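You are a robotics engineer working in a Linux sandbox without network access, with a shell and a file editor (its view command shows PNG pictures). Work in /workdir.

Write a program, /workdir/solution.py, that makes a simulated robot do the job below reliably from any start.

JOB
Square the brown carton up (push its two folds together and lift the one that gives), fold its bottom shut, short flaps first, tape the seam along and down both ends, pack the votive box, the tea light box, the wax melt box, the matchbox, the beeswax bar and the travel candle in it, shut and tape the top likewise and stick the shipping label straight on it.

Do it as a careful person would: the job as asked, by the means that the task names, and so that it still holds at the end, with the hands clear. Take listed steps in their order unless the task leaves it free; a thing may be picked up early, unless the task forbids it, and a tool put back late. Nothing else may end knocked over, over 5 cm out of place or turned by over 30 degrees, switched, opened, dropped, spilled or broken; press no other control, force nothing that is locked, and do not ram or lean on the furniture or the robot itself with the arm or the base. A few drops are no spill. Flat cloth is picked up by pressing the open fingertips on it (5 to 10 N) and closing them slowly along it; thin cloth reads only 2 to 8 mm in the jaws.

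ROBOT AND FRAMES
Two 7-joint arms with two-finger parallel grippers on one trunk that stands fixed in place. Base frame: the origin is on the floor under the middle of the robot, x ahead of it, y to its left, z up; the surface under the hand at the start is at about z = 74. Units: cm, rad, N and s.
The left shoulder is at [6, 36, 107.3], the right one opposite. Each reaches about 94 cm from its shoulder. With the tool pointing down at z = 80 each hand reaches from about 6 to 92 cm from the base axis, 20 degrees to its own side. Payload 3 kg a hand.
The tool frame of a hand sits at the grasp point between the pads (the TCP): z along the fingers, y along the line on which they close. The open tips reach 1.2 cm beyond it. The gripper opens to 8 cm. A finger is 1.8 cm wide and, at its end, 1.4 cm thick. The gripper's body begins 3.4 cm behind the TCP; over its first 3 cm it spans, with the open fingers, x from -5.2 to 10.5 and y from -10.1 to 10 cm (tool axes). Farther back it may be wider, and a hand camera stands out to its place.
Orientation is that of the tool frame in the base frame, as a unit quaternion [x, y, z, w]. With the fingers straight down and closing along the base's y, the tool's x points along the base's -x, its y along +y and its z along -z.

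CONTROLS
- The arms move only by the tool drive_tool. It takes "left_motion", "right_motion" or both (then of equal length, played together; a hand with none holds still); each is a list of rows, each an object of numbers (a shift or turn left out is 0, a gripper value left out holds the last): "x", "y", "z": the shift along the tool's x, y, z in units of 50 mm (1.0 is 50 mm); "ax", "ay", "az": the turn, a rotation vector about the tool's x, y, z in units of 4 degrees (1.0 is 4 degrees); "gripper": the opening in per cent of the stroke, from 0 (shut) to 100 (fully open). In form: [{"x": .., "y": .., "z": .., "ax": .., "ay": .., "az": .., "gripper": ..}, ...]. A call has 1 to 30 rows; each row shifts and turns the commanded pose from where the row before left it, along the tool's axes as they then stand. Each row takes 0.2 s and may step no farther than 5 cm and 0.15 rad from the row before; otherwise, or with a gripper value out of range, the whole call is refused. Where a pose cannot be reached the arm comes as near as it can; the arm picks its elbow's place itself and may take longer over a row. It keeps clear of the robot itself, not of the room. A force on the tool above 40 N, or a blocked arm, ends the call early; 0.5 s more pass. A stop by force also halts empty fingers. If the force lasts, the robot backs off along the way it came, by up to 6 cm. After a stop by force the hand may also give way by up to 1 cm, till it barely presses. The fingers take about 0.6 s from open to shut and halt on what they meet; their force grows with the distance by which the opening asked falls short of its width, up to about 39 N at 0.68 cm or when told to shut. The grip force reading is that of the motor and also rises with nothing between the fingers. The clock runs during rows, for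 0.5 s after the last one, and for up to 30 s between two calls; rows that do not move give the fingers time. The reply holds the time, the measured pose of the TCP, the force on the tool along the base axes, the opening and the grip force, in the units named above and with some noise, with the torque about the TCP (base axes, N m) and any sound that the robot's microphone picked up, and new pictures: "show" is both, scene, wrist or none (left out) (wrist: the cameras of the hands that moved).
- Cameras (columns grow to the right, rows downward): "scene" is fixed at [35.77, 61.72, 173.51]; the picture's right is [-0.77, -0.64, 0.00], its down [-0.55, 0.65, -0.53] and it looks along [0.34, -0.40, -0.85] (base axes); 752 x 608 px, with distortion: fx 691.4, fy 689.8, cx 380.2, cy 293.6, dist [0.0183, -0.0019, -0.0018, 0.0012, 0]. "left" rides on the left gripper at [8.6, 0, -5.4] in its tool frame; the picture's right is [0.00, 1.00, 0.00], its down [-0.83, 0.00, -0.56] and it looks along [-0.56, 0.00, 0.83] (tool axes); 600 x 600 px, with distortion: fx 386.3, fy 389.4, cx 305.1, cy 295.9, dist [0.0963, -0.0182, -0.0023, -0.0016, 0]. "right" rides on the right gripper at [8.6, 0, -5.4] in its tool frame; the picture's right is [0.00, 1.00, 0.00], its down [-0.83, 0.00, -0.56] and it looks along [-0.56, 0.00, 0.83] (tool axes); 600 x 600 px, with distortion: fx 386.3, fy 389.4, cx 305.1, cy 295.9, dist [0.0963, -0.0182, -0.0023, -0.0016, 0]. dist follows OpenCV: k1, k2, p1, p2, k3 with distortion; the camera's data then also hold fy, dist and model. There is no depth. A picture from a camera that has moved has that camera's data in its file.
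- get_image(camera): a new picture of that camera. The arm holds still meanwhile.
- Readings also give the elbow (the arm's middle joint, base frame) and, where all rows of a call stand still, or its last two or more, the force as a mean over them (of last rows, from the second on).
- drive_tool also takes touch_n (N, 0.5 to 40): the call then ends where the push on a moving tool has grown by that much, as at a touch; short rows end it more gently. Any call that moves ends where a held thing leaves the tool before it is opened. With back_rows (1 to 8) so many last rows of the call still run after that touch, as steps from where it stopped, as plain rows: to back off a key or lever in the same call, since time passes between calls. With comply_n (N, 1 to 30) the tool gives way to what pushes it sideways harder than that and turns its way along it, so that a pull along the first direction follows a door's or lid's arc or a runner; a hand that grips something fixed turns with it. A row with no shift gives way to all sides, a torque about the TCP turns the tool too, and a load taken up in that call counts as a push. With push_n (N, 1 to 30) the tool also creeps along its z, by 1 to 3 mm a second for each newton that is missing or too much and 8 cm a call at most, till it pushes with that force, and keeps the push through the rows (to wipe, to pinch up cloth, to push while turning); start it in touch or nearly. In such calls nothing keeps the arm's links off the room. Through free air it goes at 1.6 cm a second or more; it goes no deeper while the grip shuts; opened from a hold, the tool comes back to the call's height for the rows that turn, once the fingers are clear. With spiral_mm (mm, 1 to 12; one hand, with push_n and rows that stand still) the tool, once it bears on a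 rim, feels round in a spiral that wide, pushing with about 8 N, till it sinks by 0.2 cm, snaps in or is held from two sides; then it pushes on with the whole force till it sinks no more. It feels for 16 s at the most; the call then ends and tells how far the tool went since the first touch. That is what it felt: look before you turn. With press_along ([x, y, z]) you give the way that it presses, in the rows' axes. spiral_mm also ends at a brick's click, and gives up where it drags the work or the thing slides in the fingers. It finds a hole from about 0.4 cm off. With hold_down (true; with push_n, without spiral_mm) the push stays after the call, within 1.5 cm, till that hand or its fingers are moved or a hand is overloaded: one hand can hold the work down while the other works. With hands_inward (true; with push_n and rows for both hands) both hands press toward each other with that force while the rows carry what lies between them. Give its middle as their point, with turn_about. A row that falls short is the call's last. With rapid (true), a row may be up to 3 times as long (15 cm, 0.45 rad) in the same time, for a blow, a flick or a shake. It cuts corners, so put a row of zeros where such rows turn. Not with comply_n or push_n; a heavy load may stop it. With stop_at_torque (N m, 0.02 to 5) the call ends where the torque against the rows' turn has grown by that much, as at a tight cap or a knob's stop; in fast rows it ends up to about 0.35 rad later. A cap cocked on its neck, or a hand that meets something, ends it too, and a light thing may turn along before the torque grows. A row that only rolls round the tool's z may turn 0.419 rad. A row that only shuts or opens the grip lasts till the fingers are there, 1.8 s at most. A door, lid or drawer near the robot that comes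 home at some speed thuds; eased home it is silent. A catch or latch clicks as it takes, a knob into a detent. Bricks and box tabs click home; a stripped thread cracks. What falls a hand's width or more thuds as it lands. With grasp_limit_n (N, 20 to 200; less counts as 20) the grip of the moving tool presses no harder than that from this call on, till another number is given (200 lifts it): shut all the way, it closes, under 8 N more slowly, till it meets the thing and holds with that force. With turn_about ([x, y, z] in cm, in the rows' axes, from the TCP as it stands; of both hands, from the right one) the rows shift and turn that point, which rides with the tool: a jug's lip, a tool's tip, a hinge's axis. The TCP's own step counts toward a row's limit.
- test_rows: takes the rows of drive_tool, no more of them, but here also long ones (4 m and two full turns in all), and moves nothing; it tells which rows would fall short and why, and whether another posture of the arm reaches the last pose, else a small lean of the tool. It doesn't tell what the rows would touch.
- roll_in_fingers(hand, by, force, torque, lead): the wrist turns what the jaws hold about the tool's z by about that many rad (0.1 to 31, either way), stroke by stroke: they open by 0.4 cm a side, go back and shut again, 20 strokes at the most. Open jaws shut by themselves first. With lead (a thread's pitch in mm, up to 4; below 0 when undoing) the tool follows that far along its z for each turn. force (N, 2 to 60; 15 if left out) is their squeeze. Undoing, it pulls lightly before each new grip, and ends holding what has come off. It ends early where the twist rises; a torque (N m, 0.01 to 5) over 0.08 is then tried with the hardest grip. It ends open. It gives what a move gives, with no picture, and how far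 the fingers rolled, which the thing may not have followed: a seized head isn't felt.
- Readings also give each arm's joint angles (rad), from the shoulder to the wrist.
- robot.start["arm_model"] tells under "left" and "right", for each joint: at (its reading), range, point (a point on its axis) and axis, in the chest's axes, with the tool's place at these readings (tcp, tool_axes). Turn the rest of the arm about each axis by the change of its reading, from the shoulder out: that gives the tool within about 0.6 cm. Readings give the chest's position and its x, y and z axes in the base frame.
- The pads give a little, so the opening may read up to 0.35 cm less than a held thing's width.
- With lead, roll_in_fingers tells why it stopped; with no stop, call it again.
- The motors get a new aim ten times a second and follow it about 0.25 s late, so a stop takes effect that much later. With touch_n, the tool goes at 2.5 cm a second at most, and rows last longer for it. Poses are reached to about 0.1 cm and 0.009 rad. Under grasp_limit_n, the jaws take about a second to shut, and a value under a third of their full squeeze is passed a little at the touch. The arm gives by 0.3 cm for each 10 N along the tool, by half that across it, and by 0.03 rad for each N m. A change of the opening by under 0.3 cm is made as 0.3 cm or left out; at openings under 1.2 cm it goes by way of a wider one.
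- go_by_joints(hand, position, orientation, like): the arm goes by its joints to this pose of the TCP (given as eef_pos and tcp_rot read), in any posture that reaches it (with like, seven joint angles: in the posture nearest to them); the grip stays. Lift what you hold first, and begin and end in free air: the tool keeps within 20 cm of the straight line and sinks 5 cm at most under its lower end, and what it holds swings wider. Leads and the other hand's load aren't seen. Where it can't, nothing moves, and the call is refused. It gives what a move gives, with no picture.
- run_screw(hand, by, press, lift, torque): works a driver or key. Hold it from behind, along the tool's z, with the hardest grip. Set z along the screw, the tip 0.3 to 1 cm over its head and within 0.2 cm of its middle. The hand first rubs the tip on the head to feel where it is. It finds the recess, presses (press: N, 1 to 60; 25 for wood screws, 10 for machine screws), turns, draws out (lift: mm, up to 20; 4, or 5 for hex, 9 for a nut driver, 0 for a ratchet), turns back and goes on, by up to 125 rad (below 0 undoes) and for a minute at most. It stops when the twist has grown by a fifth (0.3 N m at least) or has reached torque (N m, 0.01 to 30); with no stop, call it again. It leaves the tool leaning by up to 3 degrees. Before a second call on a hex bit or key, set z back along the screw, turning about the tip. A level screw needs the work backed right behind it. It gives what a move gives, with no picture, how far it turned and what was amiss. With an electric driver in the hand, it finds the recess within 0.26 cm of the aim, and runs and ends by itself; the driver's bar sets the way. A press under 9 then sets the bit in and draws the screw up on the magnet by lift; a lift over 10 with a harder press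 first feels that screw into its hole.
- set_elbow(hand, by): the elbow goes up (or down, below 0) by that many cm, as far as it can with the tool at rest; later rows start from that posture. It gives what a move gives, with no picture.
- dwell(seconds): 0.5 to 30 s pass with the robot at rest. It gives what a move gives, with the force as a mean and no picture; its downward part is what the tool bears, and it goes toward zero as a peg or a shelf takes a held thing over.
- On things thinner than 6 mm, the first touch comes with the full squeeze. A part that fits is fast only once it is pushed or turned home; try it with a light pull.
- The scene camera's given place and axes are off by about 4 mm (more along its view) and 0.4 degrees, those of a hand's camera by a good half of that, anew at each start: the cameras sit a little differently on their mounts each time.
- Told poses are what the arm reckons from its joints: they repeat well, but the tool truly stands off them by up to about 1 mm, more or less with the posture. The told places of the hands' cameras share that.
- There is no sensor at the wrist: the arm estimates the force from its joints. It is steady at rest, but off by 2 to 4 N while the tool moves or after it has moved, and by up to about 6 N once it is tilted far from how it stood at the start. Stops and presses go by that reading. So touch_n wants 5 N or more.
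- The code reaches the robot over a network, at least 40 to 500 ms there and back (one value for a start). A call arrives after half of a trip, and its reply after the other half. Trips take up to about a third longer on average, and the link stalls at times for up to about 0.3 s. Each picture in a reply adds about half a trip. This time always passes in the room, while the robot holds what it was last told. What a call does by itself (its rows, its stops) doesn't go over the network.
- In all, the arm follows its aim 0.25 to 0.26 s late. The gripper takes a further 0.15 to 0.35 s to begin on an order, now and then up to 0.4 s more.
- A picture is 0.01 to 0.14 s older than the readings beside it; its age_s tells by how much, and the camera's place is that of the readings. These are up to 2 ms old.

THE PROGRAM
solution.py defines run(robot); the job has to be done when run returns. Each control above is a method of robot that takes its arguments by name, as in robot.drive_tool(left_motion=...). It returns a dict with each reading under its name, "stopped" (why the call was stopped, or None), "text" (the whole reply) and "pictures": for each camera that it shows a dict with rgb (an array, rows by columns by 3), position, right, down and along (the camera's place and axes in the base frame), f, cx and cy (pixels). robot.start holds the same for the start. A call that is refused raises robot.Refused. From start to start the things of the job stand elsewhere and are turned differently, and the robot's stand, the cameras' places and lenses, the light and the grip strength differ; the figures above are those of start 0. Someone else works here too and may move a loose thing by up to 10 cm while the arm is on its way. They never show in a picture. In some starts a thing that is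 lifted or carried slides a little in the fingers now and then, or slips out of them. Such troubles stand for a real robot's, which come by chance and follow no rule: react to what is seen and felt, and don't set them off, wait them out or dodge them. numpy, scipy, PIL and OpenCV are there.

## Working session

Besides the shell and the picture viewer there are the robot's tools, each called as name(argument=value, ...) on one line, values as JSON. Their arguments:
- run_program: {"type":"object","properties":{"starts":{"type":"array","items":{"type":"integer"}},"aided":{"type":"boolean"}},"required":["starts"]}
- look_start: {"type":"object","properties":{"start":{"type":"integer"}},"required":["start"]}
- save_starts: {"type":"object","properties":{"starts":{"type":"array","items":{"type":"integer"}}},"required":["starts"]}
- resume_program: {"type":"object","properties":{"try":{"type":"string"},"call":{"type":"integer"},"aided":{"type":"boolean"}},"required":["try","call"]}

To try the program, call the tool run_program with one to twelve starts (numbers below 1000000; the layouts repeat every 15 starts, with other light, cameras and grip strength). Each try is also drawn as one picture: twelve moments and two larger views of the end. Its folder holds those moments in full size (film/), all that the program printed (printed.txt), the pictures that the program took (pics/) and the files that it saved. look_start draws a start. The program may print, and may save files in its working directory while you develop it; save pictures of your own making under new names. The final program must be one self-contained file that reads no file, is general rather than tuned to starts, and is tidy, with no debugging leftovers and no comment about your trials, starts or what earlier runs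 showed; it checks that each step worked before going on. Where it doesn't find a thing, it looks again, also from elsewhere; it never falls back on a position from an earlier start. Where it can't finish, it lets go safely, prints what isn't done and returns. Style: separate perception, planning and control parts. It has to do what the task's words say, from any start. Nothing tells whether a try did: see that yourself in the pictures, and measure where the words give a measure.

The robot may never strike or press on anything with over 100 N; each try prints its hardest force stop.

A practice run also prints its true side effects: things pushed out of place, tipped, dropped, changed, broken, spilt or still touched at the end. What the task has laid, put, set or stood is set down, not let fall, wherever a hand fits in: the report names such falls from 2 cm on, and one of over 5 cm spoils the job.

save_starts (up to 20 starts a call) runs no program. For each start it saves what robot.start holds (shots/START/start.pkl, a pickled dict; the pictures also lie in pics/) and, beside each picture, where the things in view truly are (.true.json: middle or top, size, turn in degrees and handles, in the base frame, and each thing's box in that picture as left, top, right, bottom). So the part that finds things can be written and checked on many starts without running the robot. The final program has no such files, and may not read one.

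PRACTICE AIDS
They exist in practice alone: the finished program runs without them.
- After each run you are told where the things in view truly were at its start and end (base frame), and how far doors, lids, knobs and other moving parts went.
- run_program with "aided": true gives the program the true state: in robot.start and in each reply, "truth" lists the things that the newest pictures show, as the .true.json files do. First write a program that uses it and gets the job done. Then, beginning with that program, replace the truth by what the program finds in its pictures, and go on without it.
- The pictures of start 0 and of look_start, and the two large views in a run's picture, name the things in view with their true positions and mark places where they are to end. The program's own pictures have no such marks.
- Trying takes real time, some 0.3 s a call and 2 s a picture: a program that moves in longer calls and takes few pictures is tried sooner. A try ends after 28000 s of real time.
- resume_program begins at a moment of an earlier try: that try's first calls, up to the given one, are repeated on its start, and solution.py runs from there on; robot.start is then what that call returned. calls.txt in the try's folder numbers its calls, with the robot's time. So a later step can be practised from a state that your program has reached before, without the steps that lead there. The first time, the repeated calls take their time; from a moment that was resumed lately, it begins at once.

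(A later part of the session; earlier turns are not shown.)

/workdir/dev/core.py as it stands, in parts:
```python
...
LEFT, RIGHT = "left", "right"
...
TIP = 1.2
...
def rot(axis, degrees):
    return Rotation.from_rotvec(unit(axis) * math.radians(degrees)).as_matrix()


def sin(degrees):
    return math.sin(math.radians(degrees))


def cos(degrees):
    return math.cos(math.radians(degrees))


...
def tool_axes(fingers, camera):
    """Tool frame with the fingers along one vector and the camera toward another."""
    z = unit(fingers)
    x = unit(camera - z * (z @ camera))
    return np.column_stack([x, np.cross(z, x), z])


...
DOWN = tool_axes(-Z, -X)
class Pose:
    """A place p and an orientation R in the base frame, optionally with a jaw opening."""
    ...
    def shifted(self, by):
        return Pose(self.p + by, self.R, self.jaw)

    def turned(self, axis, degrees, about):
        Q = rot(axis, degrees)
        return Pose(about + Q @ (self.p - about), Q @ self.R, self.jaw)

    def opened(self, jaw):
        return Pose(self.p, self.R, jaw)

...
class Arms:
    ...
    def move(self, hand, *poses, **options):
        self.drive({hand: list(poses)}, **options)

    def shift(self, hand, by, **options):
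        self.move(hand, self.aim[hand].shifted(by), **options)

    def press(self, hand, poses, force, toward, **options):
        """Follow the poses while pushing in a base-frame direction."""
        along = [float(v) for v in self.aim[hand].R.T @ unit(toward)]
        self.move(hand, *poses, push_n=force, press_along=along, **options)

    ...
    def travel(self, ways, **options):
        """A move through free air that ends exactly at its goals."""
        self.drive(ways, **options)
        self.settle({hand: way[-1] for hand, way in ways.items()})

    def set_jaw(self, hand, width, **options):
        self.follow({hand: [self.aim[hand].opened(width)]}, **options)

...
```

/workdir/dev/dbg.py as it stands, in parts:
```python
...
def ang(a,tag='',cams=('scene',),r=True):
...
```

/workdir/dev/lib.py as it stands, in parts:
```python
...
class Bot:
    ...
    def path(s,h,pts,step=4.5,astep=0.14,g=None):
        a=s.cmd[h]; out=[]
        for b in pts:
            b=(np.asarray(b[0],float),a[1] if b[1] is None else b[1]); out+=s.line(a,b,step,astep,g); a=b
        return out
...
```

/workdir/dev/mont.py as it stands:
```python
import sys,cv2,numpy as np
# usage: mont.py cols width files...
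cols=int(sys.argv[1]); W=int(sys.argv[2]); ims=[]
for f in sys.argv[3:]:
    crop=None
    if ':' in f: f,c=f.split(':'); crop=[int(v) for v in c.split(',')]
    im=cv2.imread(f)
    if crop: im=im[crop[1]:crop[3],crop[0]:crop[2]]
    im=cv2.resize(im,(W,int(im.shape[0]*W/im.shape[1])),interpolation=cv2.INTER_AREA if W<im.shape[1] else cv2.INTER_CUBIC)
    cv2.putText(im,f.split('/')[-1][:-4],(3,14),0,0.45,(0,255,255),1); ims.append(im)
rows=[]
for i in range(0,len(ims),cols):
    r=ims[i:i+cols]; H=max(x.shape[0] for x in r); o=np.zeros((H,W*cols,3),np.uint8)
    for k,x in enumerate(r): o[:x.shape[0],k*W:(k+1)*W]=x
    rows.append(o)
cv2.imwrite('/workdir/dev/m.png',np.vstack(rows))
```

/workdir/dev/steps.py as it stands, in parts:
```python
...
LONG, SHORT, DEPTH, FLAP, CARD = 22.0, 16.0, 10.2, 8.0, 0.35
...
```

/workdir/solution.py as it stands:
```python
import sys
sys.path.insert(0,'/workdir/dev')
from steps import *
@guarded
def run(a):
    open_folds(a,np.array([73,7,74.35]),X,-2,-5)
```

View /workdir/dev/m.png

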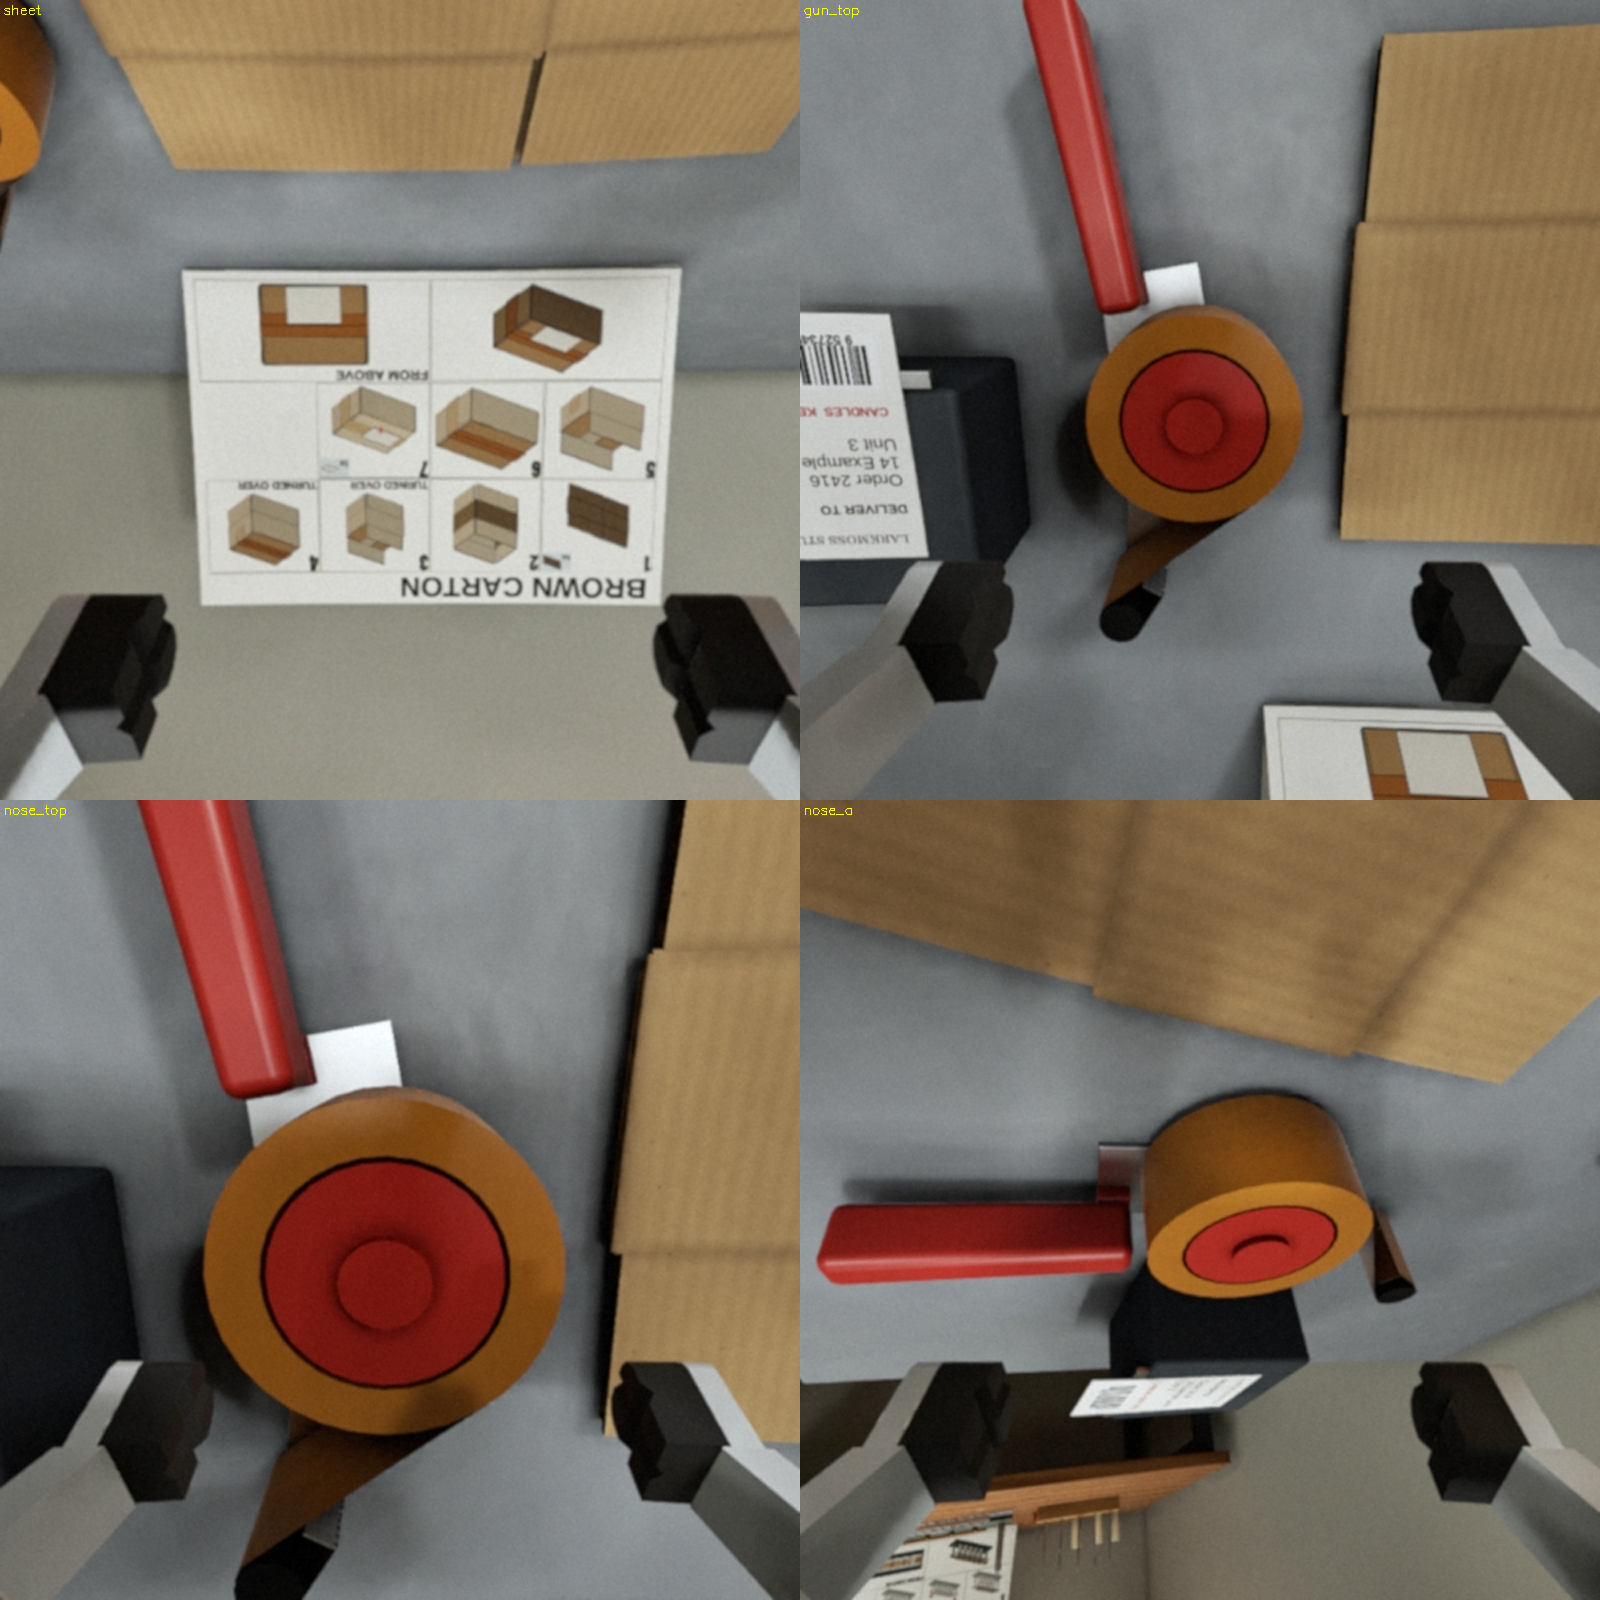

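```bash
cd /workdir; for r in 012 013; do echo == $r; cat runs/${r}_start1/solution.py; cat runs/${r}_start1/printed.txt | cut -c1-170; done; echo; cat runs/016_start1/printed.txt | cut -c1-170
```

```text
== 012
import sys,os
sys.path.insert(0,'/workdir/dev')
from lib import *
def run(robot):
    b=Bot(robot)
    RL=rot(Z,-90)@DOWN; RR=rot(Z,90)@DOWN
    b.cmd['left']=(np.array([71,30.4,75.25]),RL)
    al=list(RR.T@Y)
    b.play({'right':b.path('right',[(b.cmd['right'][0]+[0,0,3],None)],step=0.3)},push_n=15,press_along=al); b.cmd['right']=b.pose('right')
    def sh(a): return -13*np.clip((a-45)/45,0,1)
    def R(a,d=0):
        drop=3.9*np.clip((a-66)/22,0,1); r=math.radians(a)
        return np.array([70,7.4+sh(min(a,90))-16*math.cos(r)-0.9,74.75+16*math.sin(r)-drop+d]),RR
    def L(a): return np.array([71,sh(a)+max(30.4,29.8+5.2-5.6/math.tan(math.radians(a))),75.25]),RL
    a0=20
    for a1 in (45,66,90):
        A=np.linspace(a0,a1,12)[1:]
        b.play({'right':[R(a) for a in A],'left':[L(a) for a in A]}); b.rep(a1); angles(b); a0=a1
    b.move('left',b.cmd['left'][0]+[0,3,2],step=1); b.rep('leftoff');b.move('left',[65,36,100]); angles(b)
    for k in range(3): b.last=robot.dwell(seconds=10); print(b.last['right_force'])
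    for a1 in (110,135,160):
        A=np.linspace(a0,a1,9)[1:]
        b.play({'right':[R(a) for a in A]}); b.rep(a1); angles(b); a0=a1
    for a1 in (135,110,90,70):
        A=np.linspace(a0,a1,8)[1:]
        b.play({'right':[(R(a,1)[0]-[0,0.5,0],RR) for a in A]}); b.rep(a1); angles(b); a0=a1
    b.move('right',b.cmd['right'][0]+[0,-6,8]); b.rep('rel'); angles(b)
    robot.dwell(seconds=20); angles(b)
[45] t=23.3 L 71.0,30.8,75.2 e0.4/0 F3,10,3 w0.0 R 70.0,-4.5,86.3 e0.4/0 F-0,-9,3 w0.0
    C[73.5, 18.7, 74.2] y-91 t0 lw=47 rw=47
[66] t=27.0 L 71.3,27.2,75.7 e1.0/2 F2,17,8 w0.0 R 70.0,-6.2,89.4 e0.1/0 F-1,-12,1 w0.0
    C[73.6, 14.9, 74.9] y-91 t4 lw=52 rw=52
STOP stopped in row 9 (left hand): the force on the tool passed its limit at 40 N (the readings are from after the 
[90] t=30.2 L 71.5,25.6,75.9 e0.0/0 F-0,5,4 w1.0 R 70.3,-7.5,88.4 e0.0/0 F0,-6,2 w0.0
    C[73.8, 13.2, 74.2] y-91 t0 lw=58 rw=58
[leftoff] t=32.5 L 71.5,28.5,77.8 e0.1/1 F2,-0,2 w0.0 R 70.3,-7.2,88.5 e0.3/0 F0,-1,2 w0.0
    C[74.0, 17.3, 74.2] y-91 t0 lw=16 rw=16
[0.2, -0.7, 2.1]
[0.2, -0.8, 2.1]
[0.3, -0.8, 2.1]
[110] t=70.1 L 64.9,35.5,100.0 e0.5/1 F-0,2,-1 w0.0 R 69.9,-0.7,86.0 e0.3/0 F0,-1,2 w0.0
    C[74.0, 17.3, 74.2] y-91 t0 lw=16 rw=16
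[135] t=73.1 L 64.9,35.5,100.0 e0.5/1 F0,0,-1 w0.0 R 69.9,5.2,82.4 e0.4/0 F-0,0,1 w0.0
    C[74.0, 17.3, 74.2] y-91 t0 lw=16 rw=16
[160] t=76.1 L 64.9,35.5,100.0 e0.5/1 F-0,0,-1 w0.0 R 70.0,8.8,76.5 e0.4/0 F0,-2,4 w0.0
    C[74.1, 18.1, 74.2] y-92 t0 lw=2 rw=2
[135] t=78.9 L 64.9,35.5,100.0 e0.5/1 F1,0,2 w0.0 R 70.0,4.6,83.3 e0.3/0 F-0,-1,2 w0.0
    C[74.1, 18.1, 74.2] y-92 t0 lw=2 rw=2
[110] t=81.7 L 64.9,35.5,100.0 e0.5/1 F1,0,2 w0.0 R 70.0,-1.3,87.0 e0.3/0 F-1,-2,1 w0.0
    C[74.1, 18.1, 74.2] y-92 t0 lw=2 rw=2
[90] t=84.5 L 64.9,35.5,100.0 e0.5/1 F0,0,0 w0.0 R 70.0,-6.8,88.0 e0.3/0 F-1,1,1 w0.0
    C[74.1, 18.1, 74.2] y-92 t0 lw=2 rw=2
[70] t=87.4 L 64.9,35.5,100.0 e0.5/1 F0,0,-0 w0.0 R 70.0,-6.4,90.2 e0.3/0 F-1,0,2 w0.0
    C[74.1, 18.1, 74.2] y-92 t0 lw=2 rw=2
[rel] t=89.3 L 64.9,35.5,100.0 e0.5/1 F-1,0,1 w0.0 R 70.0,-12.5,98.2 e0.2/0 F-1,-0,2 w0.0
    C[74.1, 18.1, 74.2] y-92 t0 lw=2 rw=2
    C[74.1, 18.1, 74.2] y-92 t0 lw=2 rw=2
== 013
import sys,os
sys.path.insert(0,'/workdir/dev')
from lib import *
def run(robot):
    b=Bot(robot)
    RL=rot(Z,-90)@DOWN; RR=rot(Z,90)@DOWN
    b.cmd['left']=(np.array([71,30.4,75.25]),RL)
    al=list(RR.T@Y)
    def C(a): r=math.radians(a); return np.array([0,-16*math.cos(r),16*math.sin(r)])
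    def arc(a0,a1,n,**kw):
        p=b.cmd['right'][0]; b.play({'right':[(p+C(a)-C(a0),RR) for a in np.linspace(a0,a1,n+1)[1:]]},**kw)
        if kw: b.cmd['right']=b.pose('right')
        b.rep(a1); return angles(b)
    arc(8,20,8,push_n=16,press_along=al); arc(20,45,12,push_n=9,press_along=al)
    b.play({h:b.path(h,[(b.cmd[h][0]+[0,-9,0],None)],step=1.5) for h in b.cmd}); b.rep('shift'); angles(b)
    p=b.cmd['left'][0]; way=[]
    for t in np.linspace(0,28,7)[1:]:
        Q=rot(X,-t)@RL; r=math.radians(t)
        corner=p+[0,-0.9-1.8*math.sin(r),-1.2+1.8*math.sin(r)]
        way.append((corner-Q@np.array([-0.9,0,1.2]),Q))
    b.play({'left':way}); b.rep('tilt'); angles(b)
    arc(45,80,14,push_n=9,press_along=al)
    b.play({h:b.path(h,[(b.cmd[h][0]+[0,-3,0],None)],step=1) for h in b.cmd}); b.rep('shift'); angles(b)
    b.move('right',b.cmd['right'][0]+[0,0,-2.8],step=0.4); b.rep('slide'); angles(b)
    b.play({'right':[b.cmd['right']]*6},push_n=20); b.cmd['right']=b.pose('right'); b.rep('hook'); angles(b)
[20] t=19.8 L 71.0,31.2,75.3 e0.8/1 F-0,15,2 w0.0 R 70.1,-7.6,80.4 e0.0/0 F-1,-14,4 w0.0
    C[73.5, 19.2, 74.2] y-91 t0 lw=22 rw=22
[45] t=23.7 L 71.0,30.6,75.2 e0.2/0 F0,6,2 w0.0 R 70.0,-4.8,86.3 e0.0/0 F-1,-5,0 w0.0
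    C[73.4, 18.5, 74.4] y-91 t1 lw=45 rw=45
STOP stopped in row 6 (left hand): the force on the tool passed its limit at 40 N (the readings are from after the 
[shift] t=26.2 L 71.0,24.5,75.3 e0.0/0 F-2,2,2 w1.0 R 70.0,-11.1,86.2 e0.0/0 F-1,-4,0 w0.0
    C[73.3, 12.4, 74.4] y-91 t1 lw=44 rw=44
[tilt] t=28.9 L 71.1,24.2,75.8 e0.3/1 F-0,5,3 w0.0 R 70.0,-11.1,86.3 e0.1/0 F-1,-4,2 w0.0
    C[73.4, 11.8, 74.6] y-91 t2 lw=50 rw=50
SHORT right [70.  -2.6 90.6] [69.9 -4.3 90.8] ['stops so far: 1, the hardest at 40 N']
[80] t=33.1 L 71.1,24.1,75.8 e0.3/1 F-1,4,3 w0.0 R 69.9,-4.3,90.8 e0.0/0 F-1,-4,2 w0.0
    C[73.0, 11.5, 74.9] y-93 t3 lw=77 rw=77
[shift] t=35.4 L 71.1,21.2,75.8 e0.3/1 F0,4,3 w0.0 R 69.9,-7.5,90.7 e0.1/0 F-1,-2,2 w0.0
    C[73.0, 8.6, 74.9] y-93 t3 lw=77 rw=77
[slide] t=38.4 L 71.1,21.2,75.8 e0.3/1 F0,4,4 w0.0 R 69.9,-7.4,87.9 e0.1/0 F-1,-4,3 w0.0
    C[73.2, 8.6, 74.7] y-92 t2 lw=79 rw=79
[hook] t=41.0 L 71.1,21.2,75.8 e0.3/1 F1,4,3 w0.0 R 70.0,-7.5,87.5 e0.0/0 F-5,-7,19 w0.0
    C[73.3, 8.7, 74.7] y-91 t3 lw=79 rw=79

[gave] L 71.1,32.0,75.3 e1.5/1 F2,26,2 w0.0 R 71.2,-7.6,77.1 e0.0/0 F-0,-29,3 w0.0 
    C[73.2, 20.1, 74.2] y-90 t0 lw=8 rw=8
[22] L 71.0,31.3,75.3 e0.8/0 F0,16,2 w0.0 R 71.2,-7.2,81.1 e0.0/0 F1,-14,5 w0.0 
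    C[73.1, 19.3, 74.2] y-90 t0 lw=25 rw=25
[46] L 71.0,30.6,75.3 e0.1/0 F2,6,1 w0.0 R 71.0,-4.2,86.5 e0.0/0 F-1,-4,1 w0.0 
    C[73.0, 18.4, 74.2] y-90 t0 lw=49 rw=49
[shift] L 66.0,18.6,75.7 e0.1/0 F3,4,-0 w0.0 R 65.9,-16.1,86.5 e0.1/0 F0,-2,1 w0.0 
    C[68.0, 6.4, 74.2] y-90 t0 lw=50 rw=50
[tilt] L 66.0,18.5,75.8 e0.2/0 F-1,6,-2 w0.0 R 65.9,-16.2,86.6 e0.1/0 F1,-4,4 w0.0 
    C[68.0, 6.0, 74.5] y-90 t2 lw=53 rw=53
[80] L 66.0,18.5,75.7 e0.1/0 F-0,2,-2 w0.0 R 65.8,-10.0,90.3 e0.0/0 F-1,-4,2 w0.0 
    C[67.7, 5.8, 74.7] y-92 t2 lw=77 rw=77
[92] L 66.0,18.5,75.7 e0.2/0 F-2,4,-0 w0.0 R 65.9,-6.8,90.6 e0.1/0 F1,-6,3 w0.0 
    C[68.0, 3.9, 76.0] y-90 t10 lw=87 rw=87
[60] L 66.0,18.5,75.7 e0.1/0 F-1,1,1 w0.0 R 65.9,-15.3,88.4 e0.1/0 F-1,-2,2 w0.0 
    C[67.9, 6.1, 74.2] y-90 t0 lw=55 rw=55
[46] L 66.0,18.4,75.7 e0.1/0 F-1,1,0 w0.0 R 65.8,-18.4,86.2 e0.1/0 F-1,-0,2 w0.0 
    C[67.9, 6.2, 74.2] y-90 t0 lw=36 rw=36
[released] L 66.0,18.4,75.7 e0.1/0 F-0,1,0 w0.0 R 65.9,-21.3,92.1 e0.1/0 F-0,-1,1 w0.0 
    C[67.9, 6.2, 74.2] y-90 t0 lw=36 rw=36
```

```bash
cd /workdir; cat >> dev/steps.py <<'EOF'


def hook_pose(hinge, axis, angle, sink=0.0):
    """The right hand over the raised fold: one fingertip on the back wall, the other outside the right wall."""
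    across, lean, half = np.cross(Z, axis), 20, 2.0
    fingers, closing = sin(lean) * across - cos(lean) * Z, cos(lean) * across + sin(lean) * Z
    fold = hinge + SHORT * (sin(angle) * Z - cos(angle) * across)
    inner, outer = TIP * fingers + half * closing, TIP * fingers - half * closing
    height = fold[2] + CARD - sink - inner[2]
    drop = fold[2] - (height + outer[2])
    by_tip = -CARD / sin(angle) + drop * cos(angle) / sin(angle) - outer @ across
    by_pad = -CARD * sin(angle) - outer @ across + (drop + CARD * 0.5) * sin(lean) / cos(lean)
    return Pose(fold * [1, 1, 0] + min(by_tip, by_pad) * across + height * Z, tool_axes(fingers, -axis), 2 * half)
EOF
cat > solution.py <<'EOF'
import sys
sys.path.insert(0,'/workdir/dev')
from steps import *
@guarded
def run(a):
    hinge=np.array([67.9,-4.8,74.3]); axis=X; across=Y
    def arc(a0,a1,sink=0): return [hook_pose(hinge,axis,t,sink) for t in np.linspace(a0,a1,int(abs(a1-a0)/2.5)+2)[1:]]
    h=hook_pose(hinge,axis,36,-0.3)
    a.travel({RIGHT:[h.shifted(8*Z-3*Y),h.shifted(-1.5*Y+1*Z)]})
    a.move(RIGHT,h,step=0.5); ang(a,'hook')
    a.move(RIGHT,*arc(36,60,-0.1)); ang(a,60)
    a.move(RIGHT,*arc(60,78,0.1)); ang(a,78)
    a.press(RIGHT,[a.aim[RIGHT]]*6,12,-Z); ang(a,'press')
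    a.move(LEFT,a.aim[LEFT].shifted(1*Y+0.5*Z),a.aim[LEFT].shifted(8*Y+10*Z),step=1.5); ang(a,'off')
    d=a.aim[RIGHT].p-hook_pose(hinge,axis,78).p; print(d)
    a.press(RIGHT,[p.shifted(d) for p in arc(78,105)],12,-Z); ang(a,105)
    a.move(RIGHT,*arc(105,120,0.25)); ang(a,120)
    a.move(RIGHT,*arc(120,138,0.1)); ang(a,138)
    a.move(RIGHT,*arc(138,110,0)); ang(a,110)
    a.move(RIGHT,*arc(110,95,-0.2)); ang(a,95)
    a.shift(RIGHT,-2*Y+1*Z,step=0.4); a.shift(RIGHT,5*Z); ang(a,'rel')
EOF
```

```text
(no output)
```

resume_program(try="016_start1", call=25, aided=true)

```text
start 1: the program ran to its end; ended at 77 s after 17 calls; force stops 1, the hardest at 43 N; side effects: pc carton right is still touched; pc carton left is still touched; picture: runs/017_start1/film.png
truly, at the start (base frame, cm): brown carton middle [73.0, 18.0, 74.2], turned -90.0 degrees; votive box middle [73.2, 57.1, 76.1], turned 25.0 degrees; brown carton inside top [68.5, 18.0, 82.3], turned -90.0 degrees; tea light box middle [73.5, 46.4, 75.7], turned -29.0 degrees; wax melt box middle [85.4, 47.4, 75.4], turned -173.0 degrees; matchbox middle [67.3, 34.0, 74.9], turned -155.0 degrees; beeswax bar middle [86.1, 36.8, 75.1], turned -153.0 degrees; travel candle middle [65.2, 56.2, 75.8], turned 12.0 degrees; shipping label middle [77.5, -34.0, 81.5], turned -90.0 degrees; red tape gun middle [73.9, -19.1, 76.9], turned 10.0 degrees; brown carton right bottom flap middle [64.3, -1.0, 74.5], turned to -0.0 degrees (shut 90.0, open 0.0); brown carton right wall middle [73.0, -1.0, 74.5], turned to 2.0 degrees (shut 90.0, open 0.0); brown carton back bottom flap middle [63.9, 2.0, 75.1], turned to 0.0 degrees (shut 90.0, open 0.0); brown carton back wall middle [73.0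, 2.0, 75.1], turned to 178.0 degrees (shut 90.0, open 0.0); brown carton right top flap middle [81.7, -1.0, 74.5], turned to -0.0 degrees (shut 90.0, open 0.0); brown carton back top flap middle [82.1, 2.0, 75.1], turned to 0.0 degrees (shut 90.0, open 0.0)
truly, at the end (base frame, cm): brown carton middle [68.5, 5.2, 74.3], turned -89.0 degrees; votive box middle [73.2, 57.1, 76.1], turned 25.0 degrees; brown carton inside top [64.1, 4.9, 82.5], turned -89.0 degrees; tea light box middle [73.5, 46.4, 75.7], turned -29.0 degrees; wax melt box middle [85.4, 47.4, 75.4], turned -173.0 degrees; matchbox middle [67.3, 34.0, 74.9], turned -155.0 degrees; beeswax bar middle [86.1, 36.8, 75.1], turned -153.0 degrees; travel candle middle [65.2, 56.2, 75.8], turned 12.0 degrees; shipping label middle [77.5, -34.0, 81.5], turned -90.0 degrees; brown carton left wall middle [68.1, 21.7, 80.4], turned to 133.4 degrees (shut 90.0, open 0.0); brown carton right wall middle [68.6, -0.5, 80.4], turned to 133.4 degrees (shut 90.0, open 0.0); brown carton left bottom flap middle [59.4, 21.5, 80.4], turned to 0.0 degrees (shut 90.0, open 0.0); brown carton back wall middle [68.3, 16.0, 86.5], turned to 46.6 degrees (shut 90.0, open 0.0); brown carton right bottom flap middle [59.9, -0.7, 80.4], turned to -0.0 degrees (shut 90.0, open 0.0); brown carton right top flap middle [77.4, -0.3, 80.3], turned to 0.3 degrees (shut 90.0, open 0.0); brown carton left top flap middle [76.9, 21.9, 80.4], turned to 0.0 degrees (shut 90.0, open 0.0)
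truly, parts that move: brown carton right bottom flap turns from 90 (shut) to 0 (open) degrees: -0 at the start, -0 to -0 on the way, -0 at the end; brown carton right wall turns from 90 (shut) to 0 (open) degrees: 2 at the start, 2 to 133.7 on the way, 133.4 at the end; brown carton back bottom flap turns from 90 (shut) to 0 (open) degrees: 0 at the start, 0 to 0 on the way, 0 at the end; brown carton back wall turns from 90 (shut) to 0 (open) degrees: 178 at the start, 46.3 to 178 on the way, 46.6 at the end; brown carton right top flap turns from 90 (shut) to 0 (open) degrees: -0 at the start, -0 to 0.3 on the way, 0.3 at the end; brown carton back top flap turns from 90 (shut) to 0 (open) degrees: 0 at the start, 0 to 0 on the way, 0 at the end; brown carton left wall turns from 90 (shut) to 0 (open) degrees: 2 at the start, 2 to 133.7 on the way, 133.4 at the end; brown carton left bottom flap turns from 90 (shut) to 0 (open) degrees: 0 at the start, 0 to 0 on the way, 0 at the end
[hook] L 66.0,18.5,75.7 e0.0/0 F-0,3,1 w0.0 R 67.9,-16.2,84.8 e0.1/0 F1,-3,1 w4.0 
    C[67.9, 6.4, 74.2] y-90 t0 lw=36 rw=36
[60] L 66.0,18.6,75.8 e0.2/0 F-1,5,2 w0.0 R 67.9,-11.2,89.1 e0.1/0 F0,-3,3 w4.0 
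    C[67.9, 6.2, 74.2] y-90 t0 lw=60 rw=60
[78] L 66.1,18.6,75.7 e0.2/0 F-1,6,0 w0.0 R 67.9,-6.8,90.9 e0.2/0 F-1,-4,6 w4.1 
    C[67.9, 6.0, 74.2] y-90 t0 lw=79 rw=79
[press] L 66.0,18.6,75.7 e0.1/0 F-0,6,0 w0.0 R 67.9,-6.8,90.8 e0.0/0 F-1,-4,11 w4.1 
    C[68.0, 6.0, 74.2] y-89 t0 lw=79 rw=79
[off] L 66.0,26.4,85.7 e0.1/0 F-1,2,-1 w0.0 R 68.0,-6.8,90.8 e0.0/0 F-1,-4,11 w4.1 
    C[68.0, 6.0, 74.2] y-89 t0 lw=79 rw=79
[0.03       0.01904549 0.08604753]
[105] L 66.0,26.4,85.8 e0.1/0 F-1,2,-0 w0.0 R 67.9,0.4,90.5 e0.0/0 F1,-1,9 w4.1 
    C[68.0, 6.0, 74.2] y-89 t0 lw=106 rw=106
[120] L 66.0,26.4,85.7 e0.1/0 F-1,1,-0 w0.0 R 67.8,3.5,88.4 e0.3/0 F0,-0,5 w4.0 
    C[67.9, 5.1, 74.2] y-90 t0 lw=124 rw=124
FAILED stopped in row 8 (right hand): the force on the tool passed its limit at 43 N (the readings are from after the stop); the commanded pose is now the measured one ['run:18', 'move:175']
[fail] L 66.1,27.8,85.4 e1.3/2 F-0,3,0 w0.0 R 68.4,5.3,87.1 e0.0/0 F0,-4,5 w4.0 ['stopped in row 8 (right hand): the force on the tool passed its limit at 43 N (the reading']
    C[68.5, 5.2, 74.4] y-89 t1 lw=134 rw=134
```

```bash
cd /workdir; ls runs/017_start1/pics | grep png; python3 dev/mont.py 2 700 $(ls runs/017_start1/pics/*scene.png | tail -4)
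```

```text
033_scene.png
037_scene.png
039_scene.png
041_scene.png
043_scene.png
045_scene.png
047_scene.png
049_scene.png
051_scene.png
```

View /workdir/dev/m.png

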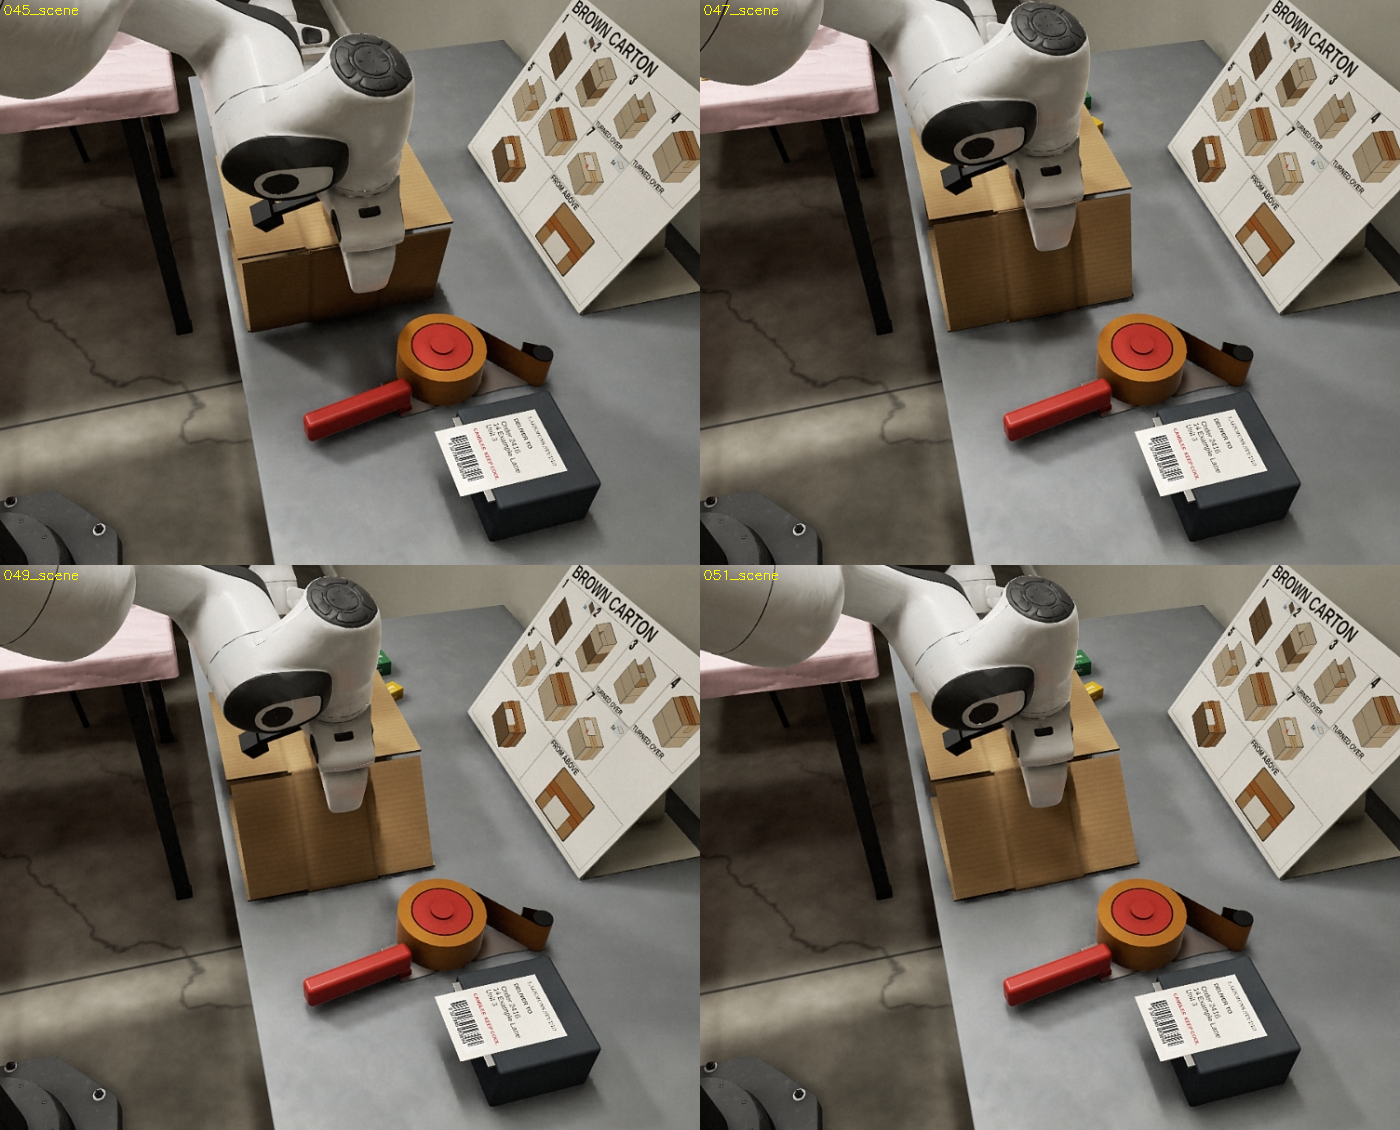

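```bash
cd /workdir
cat >> dev/steps.py <<'EOF'


def stand_up(arms, hinge, axis, place):
    """Pinch the back bottom flap of the lying tube and stand it, bottom up, at `place` (x axis = long axis)."""
    across = np.cross(Z, axis)
    crease = hinge + LONG / 2 * across + (SHORT + CARD / 2) * Z - DEPTH / 2 * axis
    pinch = Pose(crease - (FLAP - 1.6) * axis, tool_axes(axis, -across), 5)
    arms.travel({RIGHT: [arms.aim[RIGHT].shifted(8 * Z), Pose(pinch.p - 8 * axis + 8 * Z, pinch.R, 5), pinch.shifted(-5 * axis)]})
    arms.move(RIGHT, pinch, step=1.5)
    arms.set_jaw(RIGHT, 0)
    ang(arms, 'pinched')
    arms.move(RIGHT, pinch.opened(None).shifted(16 * Z), step=2)
    ang(arms, 'lifted')
    side = place.R[:, 1]
    crease = place.p - SHORT / 2 * side + (FLAP + DEPTH) * Z
    stood = Pose(crease + (FLAP - 1.6) * Z - CARD / 2 * side, tool_axes(-Z, -place.R[:, 0]))
    hanging = stood.turned(place.R[:, 0], 13, crease)
    arms.move(RIGHT, Pose(arms.aim[RIGHT].p, tool_axes(-Z, -across)), hanging.shifted(6 * Z), step=2, turn=6)
    ang(arms, 'hanging')
    arms.move(RIGHT, hanging, stood, step=1, turn=4)
    ang(arms, 'stood')
    arms.set_jaw(RIGHT, 4)
    arms.shift(RIGHT, 8 * Z)
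    ang(arms, 'free')
EOF
cat > solution.py <<'EOF'
import sys
sys.path.insert(0,'/workdir/dev')
from steps import *
@guarded
def run(a):
    hinge=np.array([67.9,-4.8,74.3]); axis=X; across=Y
    def arc(a0,a1,sink=0): return [hook_pose(hinge,axis,t,sink) for t in np.linspace(a0,a1,int(abs(a1-a0)/2.5)+2)[1:]]
    a.move(LEFT,Pose([55,42,102],DOWN))
    a.press(RIGHT,arc(78,105),12,-Z)
    a.move(RIGHT,*arc(105,120,0.1),*arc(120,138,0.0)); ang(a,138)
    a.move(RIGHT,*arc(138,110,0)); ang(a,110)
    a.move(RIGHT,*arc(110,95,-0.2)); ang(a,95)
    a.shift(RIGHT,-2*Y+1*Z,step=0.4); a.shift(RIGHT,5*Z); s=ang(a,'rel')
    c=np.array(s['brown carton']['centre']); 
    stand_up(a,c-11*Y+0.1*Z,X,Pose([66,5,74],rot(Z,-20)))
EOF
grep -n "" runs/017_start1/calls.txt | tail -18
```

```text
25:25 48.8 s get_image
26:26 53.0 s drive_tool
27:27 54.6 s drive_tool
28:28 55.0 s get_image
29:29 58.0 s drive_tool
30:30 58.4 s get_image
31:31 61.1 s drive_tool
32:32 61.5 s get_image
33:33 63.7 s drive_tool
34:34 64.1 s get_image
35:35 67.0 s drive_tool
36:36 67.4 s get_image
37:37 70.6 s drive_tool
38:38 71.0 s get_image
39:39 73.4 s drive_tool
40:40 73.8 s get_image
41:41 76.7 s drive_tool
42:42 77.0 s get_image
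```

resume_program(try="017_start1", call=36, aided=true)

```text
start 1: the program ran to its end; ended at 119 s after 25 calls; force stops 0; side effects: none; picture: runs/018_start1/film.png
truly, at the start (base frame, cm): brown carton middle [73.0, 18.0, 74.2], turned -90.0 degrees; votive box middle [73.2, 57.1, 76.1], turned 25.0 degrees; brown carton inside top [68.5, 18.0, 82.3], turned -90.0 degrees; tea light box middle [73.5, 46.4, 75.7], turned -29.0 degrees; wax melt box middle [85.4, 47.4, 75.4], turned -173.0 degrees; matchbox middle [67.3, 34.0, 74.9], turned -155.0 degrees; beeswax bar middle [86.1, 36.8, 75.1], turned -153.0 degrees; travel candle middle [65.2, 56.2, 75.8], turned 12.0 degrees; shipping label middle [77.5, -34.0, 81.5], turned -90.0 degrees; red tape gun middle [73.9, -19.1, 76.9], turned 10.0 degrees; brown carton right bottom flap middle [64.3, -1.0, 74.5], turned to -0.0 degrees (shut 90.0, open 0.0); brown carton right wall middle [73.0, -1.0, 74.5], turned to 2.0 degrees (shut 90.0, open 0.0); brown carton back bottom flap middle [63.9, 2.0, 75.1], turned to 0.0 degrees (shut 90.0, open 0.0); brown carton back wall middle [73.0, 2.0, 75.1], turned to 178.0 degrees (shut 90.0, open 0.0); brown carton right top flap middle [81.7, -1.0, 74.5], turned to -0.0 degrees (shut 90.0, open 0.0); brown carton back top flap middle [82.1, 2.0, 75.1], turned to 0.0 degrees (shut 90.0, open 0.0)
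truly, at the end (base frame, cm): brown carton middle [68.0, 14.4, 74.2], turned -91.0 degrees; votive box middle [73.2, 57.1, 76.1], turned 25.0 degrees; brown carton inside top [63.6, 14.5, 82.3], turned -91.0 degrees; tea light box middle [73.5, 46.4, 75.7], turned -29.0 degrees; wax melt box middle [85.4, 47.4, 75.4], turned -173.0 degrees; matchbox middle [67.3, 34.0, 74.9], turned -155.0 degrees; beeswax bar middle [86.1, 36.8, 75.1], turned -153.0 degrees; travel candle middle [65.2, 56.2, 75.8], turned 12.0 degrees; shipping label middle [77.5, -34.0, 81.5], turned -90.0 degrees; brown carton back bottom flap middle [58.7, 0.7, 82.6], turned to 0.0 degrees (shut 90.0, open 0.0); brown carton back wall middle [67.8, 0.6, 82.6], turned to 149.8 degrees (shut 90.0, open 0.0); brown carton back top flap middle [77.0, 0.5, 82.6], turned to 0.0 degrees (shut 90.0, open 0.0); brown carton right bottom flap middle [59.0, -3.4, 78.2], turned to -0.0 degrees (shut 90.0, open 0.0); brown carton right wall middle [67.8, -3.6, 78.2], turned to 30.2 degrees (shut 90.0, open 0.0); brown carton right top flap middle [76.5, -3.7, 78.2], turned to 0.3 degrees (shut 90.0, open 0.0); brown carton left bottom flap middle [59.3, 18.7, 78.6], turned to 0.0 degrees (shut 90.0, open 0.0)
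truly, parts that move: brown carton right bottom flap turns from 90 (shut) to 0 (open) degrees: -0 at the start, -0 to -0 on the way, -0 at the end; brown carton right wall turns from 90 (shut) to 0 (open) degrees: 2 at the start, 2 to 78.8 on the way, 30.2 at the end; brown carton back bottom flap turns from 90 (shut) to 0 (open) degrees: 0 at the start, 0 to 0 on the way, 0 at the end; brown carton back wall turns from 90 (shut) to 0 (open) degrees: 178 at the start, 101.2 to 178 on the way, 149.8 at the end; brown carton right top flap turns from 90 (shut) to 0 (open) degrees: -0 at the start, -0 to 0.3 on the way, 0.3 at the end; brown carton back top flap turns from 90 (shut) to 0 (open) degrees: 0 at the start, 0 to 0 on the way, 0 at the end; brown carton left wall turns from 90 (shut) to 0 (open) degrees: 35.9 at the start, 30.2 to 78.8 on the way, 30.2 at the end; brown carton left bottom flap turns from 90 (shut) to 0 (open) degrees: 0 at the start, 0 to 0 on the way, 0 at the end
[138] L 55.0,42.1,102.0 e0.1/0 F-2,-1,1 w0.0 R 68.0,6.8,85.8 e0.1/0 F2,-2,0 w4.0 
    C[68.0, 14.4, 74.2] y-91 t0 lw=30 rw=30
[110] L 55.1,42.1,102.0 e0.1/0 F0,-1,0 w0.0 R 67.9,1.3,90.1 e0.1/0 F1,0,0 w4.0 
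    C[68.0, 14.4, 74.2] y-91 t0 lw=30 rw=30
[95] L 55.0,42.1,102.0 e0.1/0 F0,-1,0 w0.0 R 67.9,-2.5,91.3 e0.1/0 F-0,-2,-1 w4.0 
    C[68.0, 14.4, 74.2] y-91 t0 lw=30 rw=30
[rel] L 55.1,42.1,102.0 e0.1/0 F0,2,0 w0.0 R 67.9,-4.4,97.2 e0.1/0 F0,-2,1 w4.0 
    C[68.0, 14.4, 74.2] y-91 t0 lw=30 rw=30
[pinched] L 55.0,42.1,102.0 e0.1/0 F0,-1,-0 w0.0 R 56.5,14.4,90.4 e0.1/0 F-2,-1,2 w0.0 
    C[68.0, 14.4, 74.2] y-91 t0 lw=30
[lifted] L 55.0,42.0,102.0 e0.1/0 F0,0,1 w0.0 R 56.4,14.3,106.5 e0.1/0 F-2,-0,3 w0.0 
    C[68.0, 14.4, 74.2] y-91 t0 lw=30
[hanging] L 55.0,42.1,102.0 e0.1/0 F0,0,-1 w0.0 R 62.7,-4.2,104.3 e0.2/0 F-0,-1,2 w0.0 
    C[68.0, 14.4, 74.2] y-91 t0 rw=30
[stood] L 55.0,42.0,102.0 e0.0/0 F-1,-0,0 w0.0 R 63.2,-2.8,98.5 e0.1/0 F0,-1,1 w0.0 
    C[68.0, 14.4, 74.2] y-91 t0 lw=30 rw=30
[free] L 55.0,42.0,102.0 e0.0/0 F0,0,2 w0.0 R 63.2,-2.8,106.6 e0.1/0 F0,-0,2 w4.0 
    C[68.0, 14.4, 74.2] y-91 t0 rw=30
```

```bash
cd /workdir; cat > solution.py <<'EOF'
import sys
sys.path.insert(0,'/workdir/dev')
from steps import *
@guarded
def run(a):
    hinge=np.array([67.9,-4.8,74.3]); axis=X; across=Y
    def arc(a0,a1,sink=0): return [hook_pose(hinge,axis,t,sink) for t in np.linspace(a0,a1,int(abs(a1-a0)/2.5)+2)[1:]]
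    def pressed(a0,a1,f):
        d=a.aim[RIGHT].p-hook_pose(hinge,axis,a0).p
        a.press(RIGHT,[p.shifted(d) for p in arc(a0,a1)],f,-Z)
    a.press(RIGHT,[a.aim[RIGHT]]*6,20,-Z)
    a.shift(LEFT,1.5*Y+0.3*Z,step=0.5); ang(a,'back')
    pressed(78,92,20); ang(a,92)
    a.move(LEFT,a.aim[LEFT].shifted(8*Y+10*Z),Pose([55,42,102],DOWN))
    pressed(92,105,12)
    a.move(RIGHT,*arc(105,120,0.1),*arc(120,138,0.0)); ang(a,138)
    a.move(RIGHT,*arc(138,110,0)); ang(a,110)
    a.move(RIGHT,*arc(110,95,-0.2)); ang(a,95)
    a.shift(RIGHT,-2*Y+1*Z,step=0.4); a.shift(RIGHT,5*Z); s=ang(a,'rel')
    c=np.array(s['brown carton']['centre']); 
    stand_up(a,c-11*Y+0.1*Z,X,Pose([66,5,74],rot(Z,-20)))
EOF
```

```text
(no output)
```

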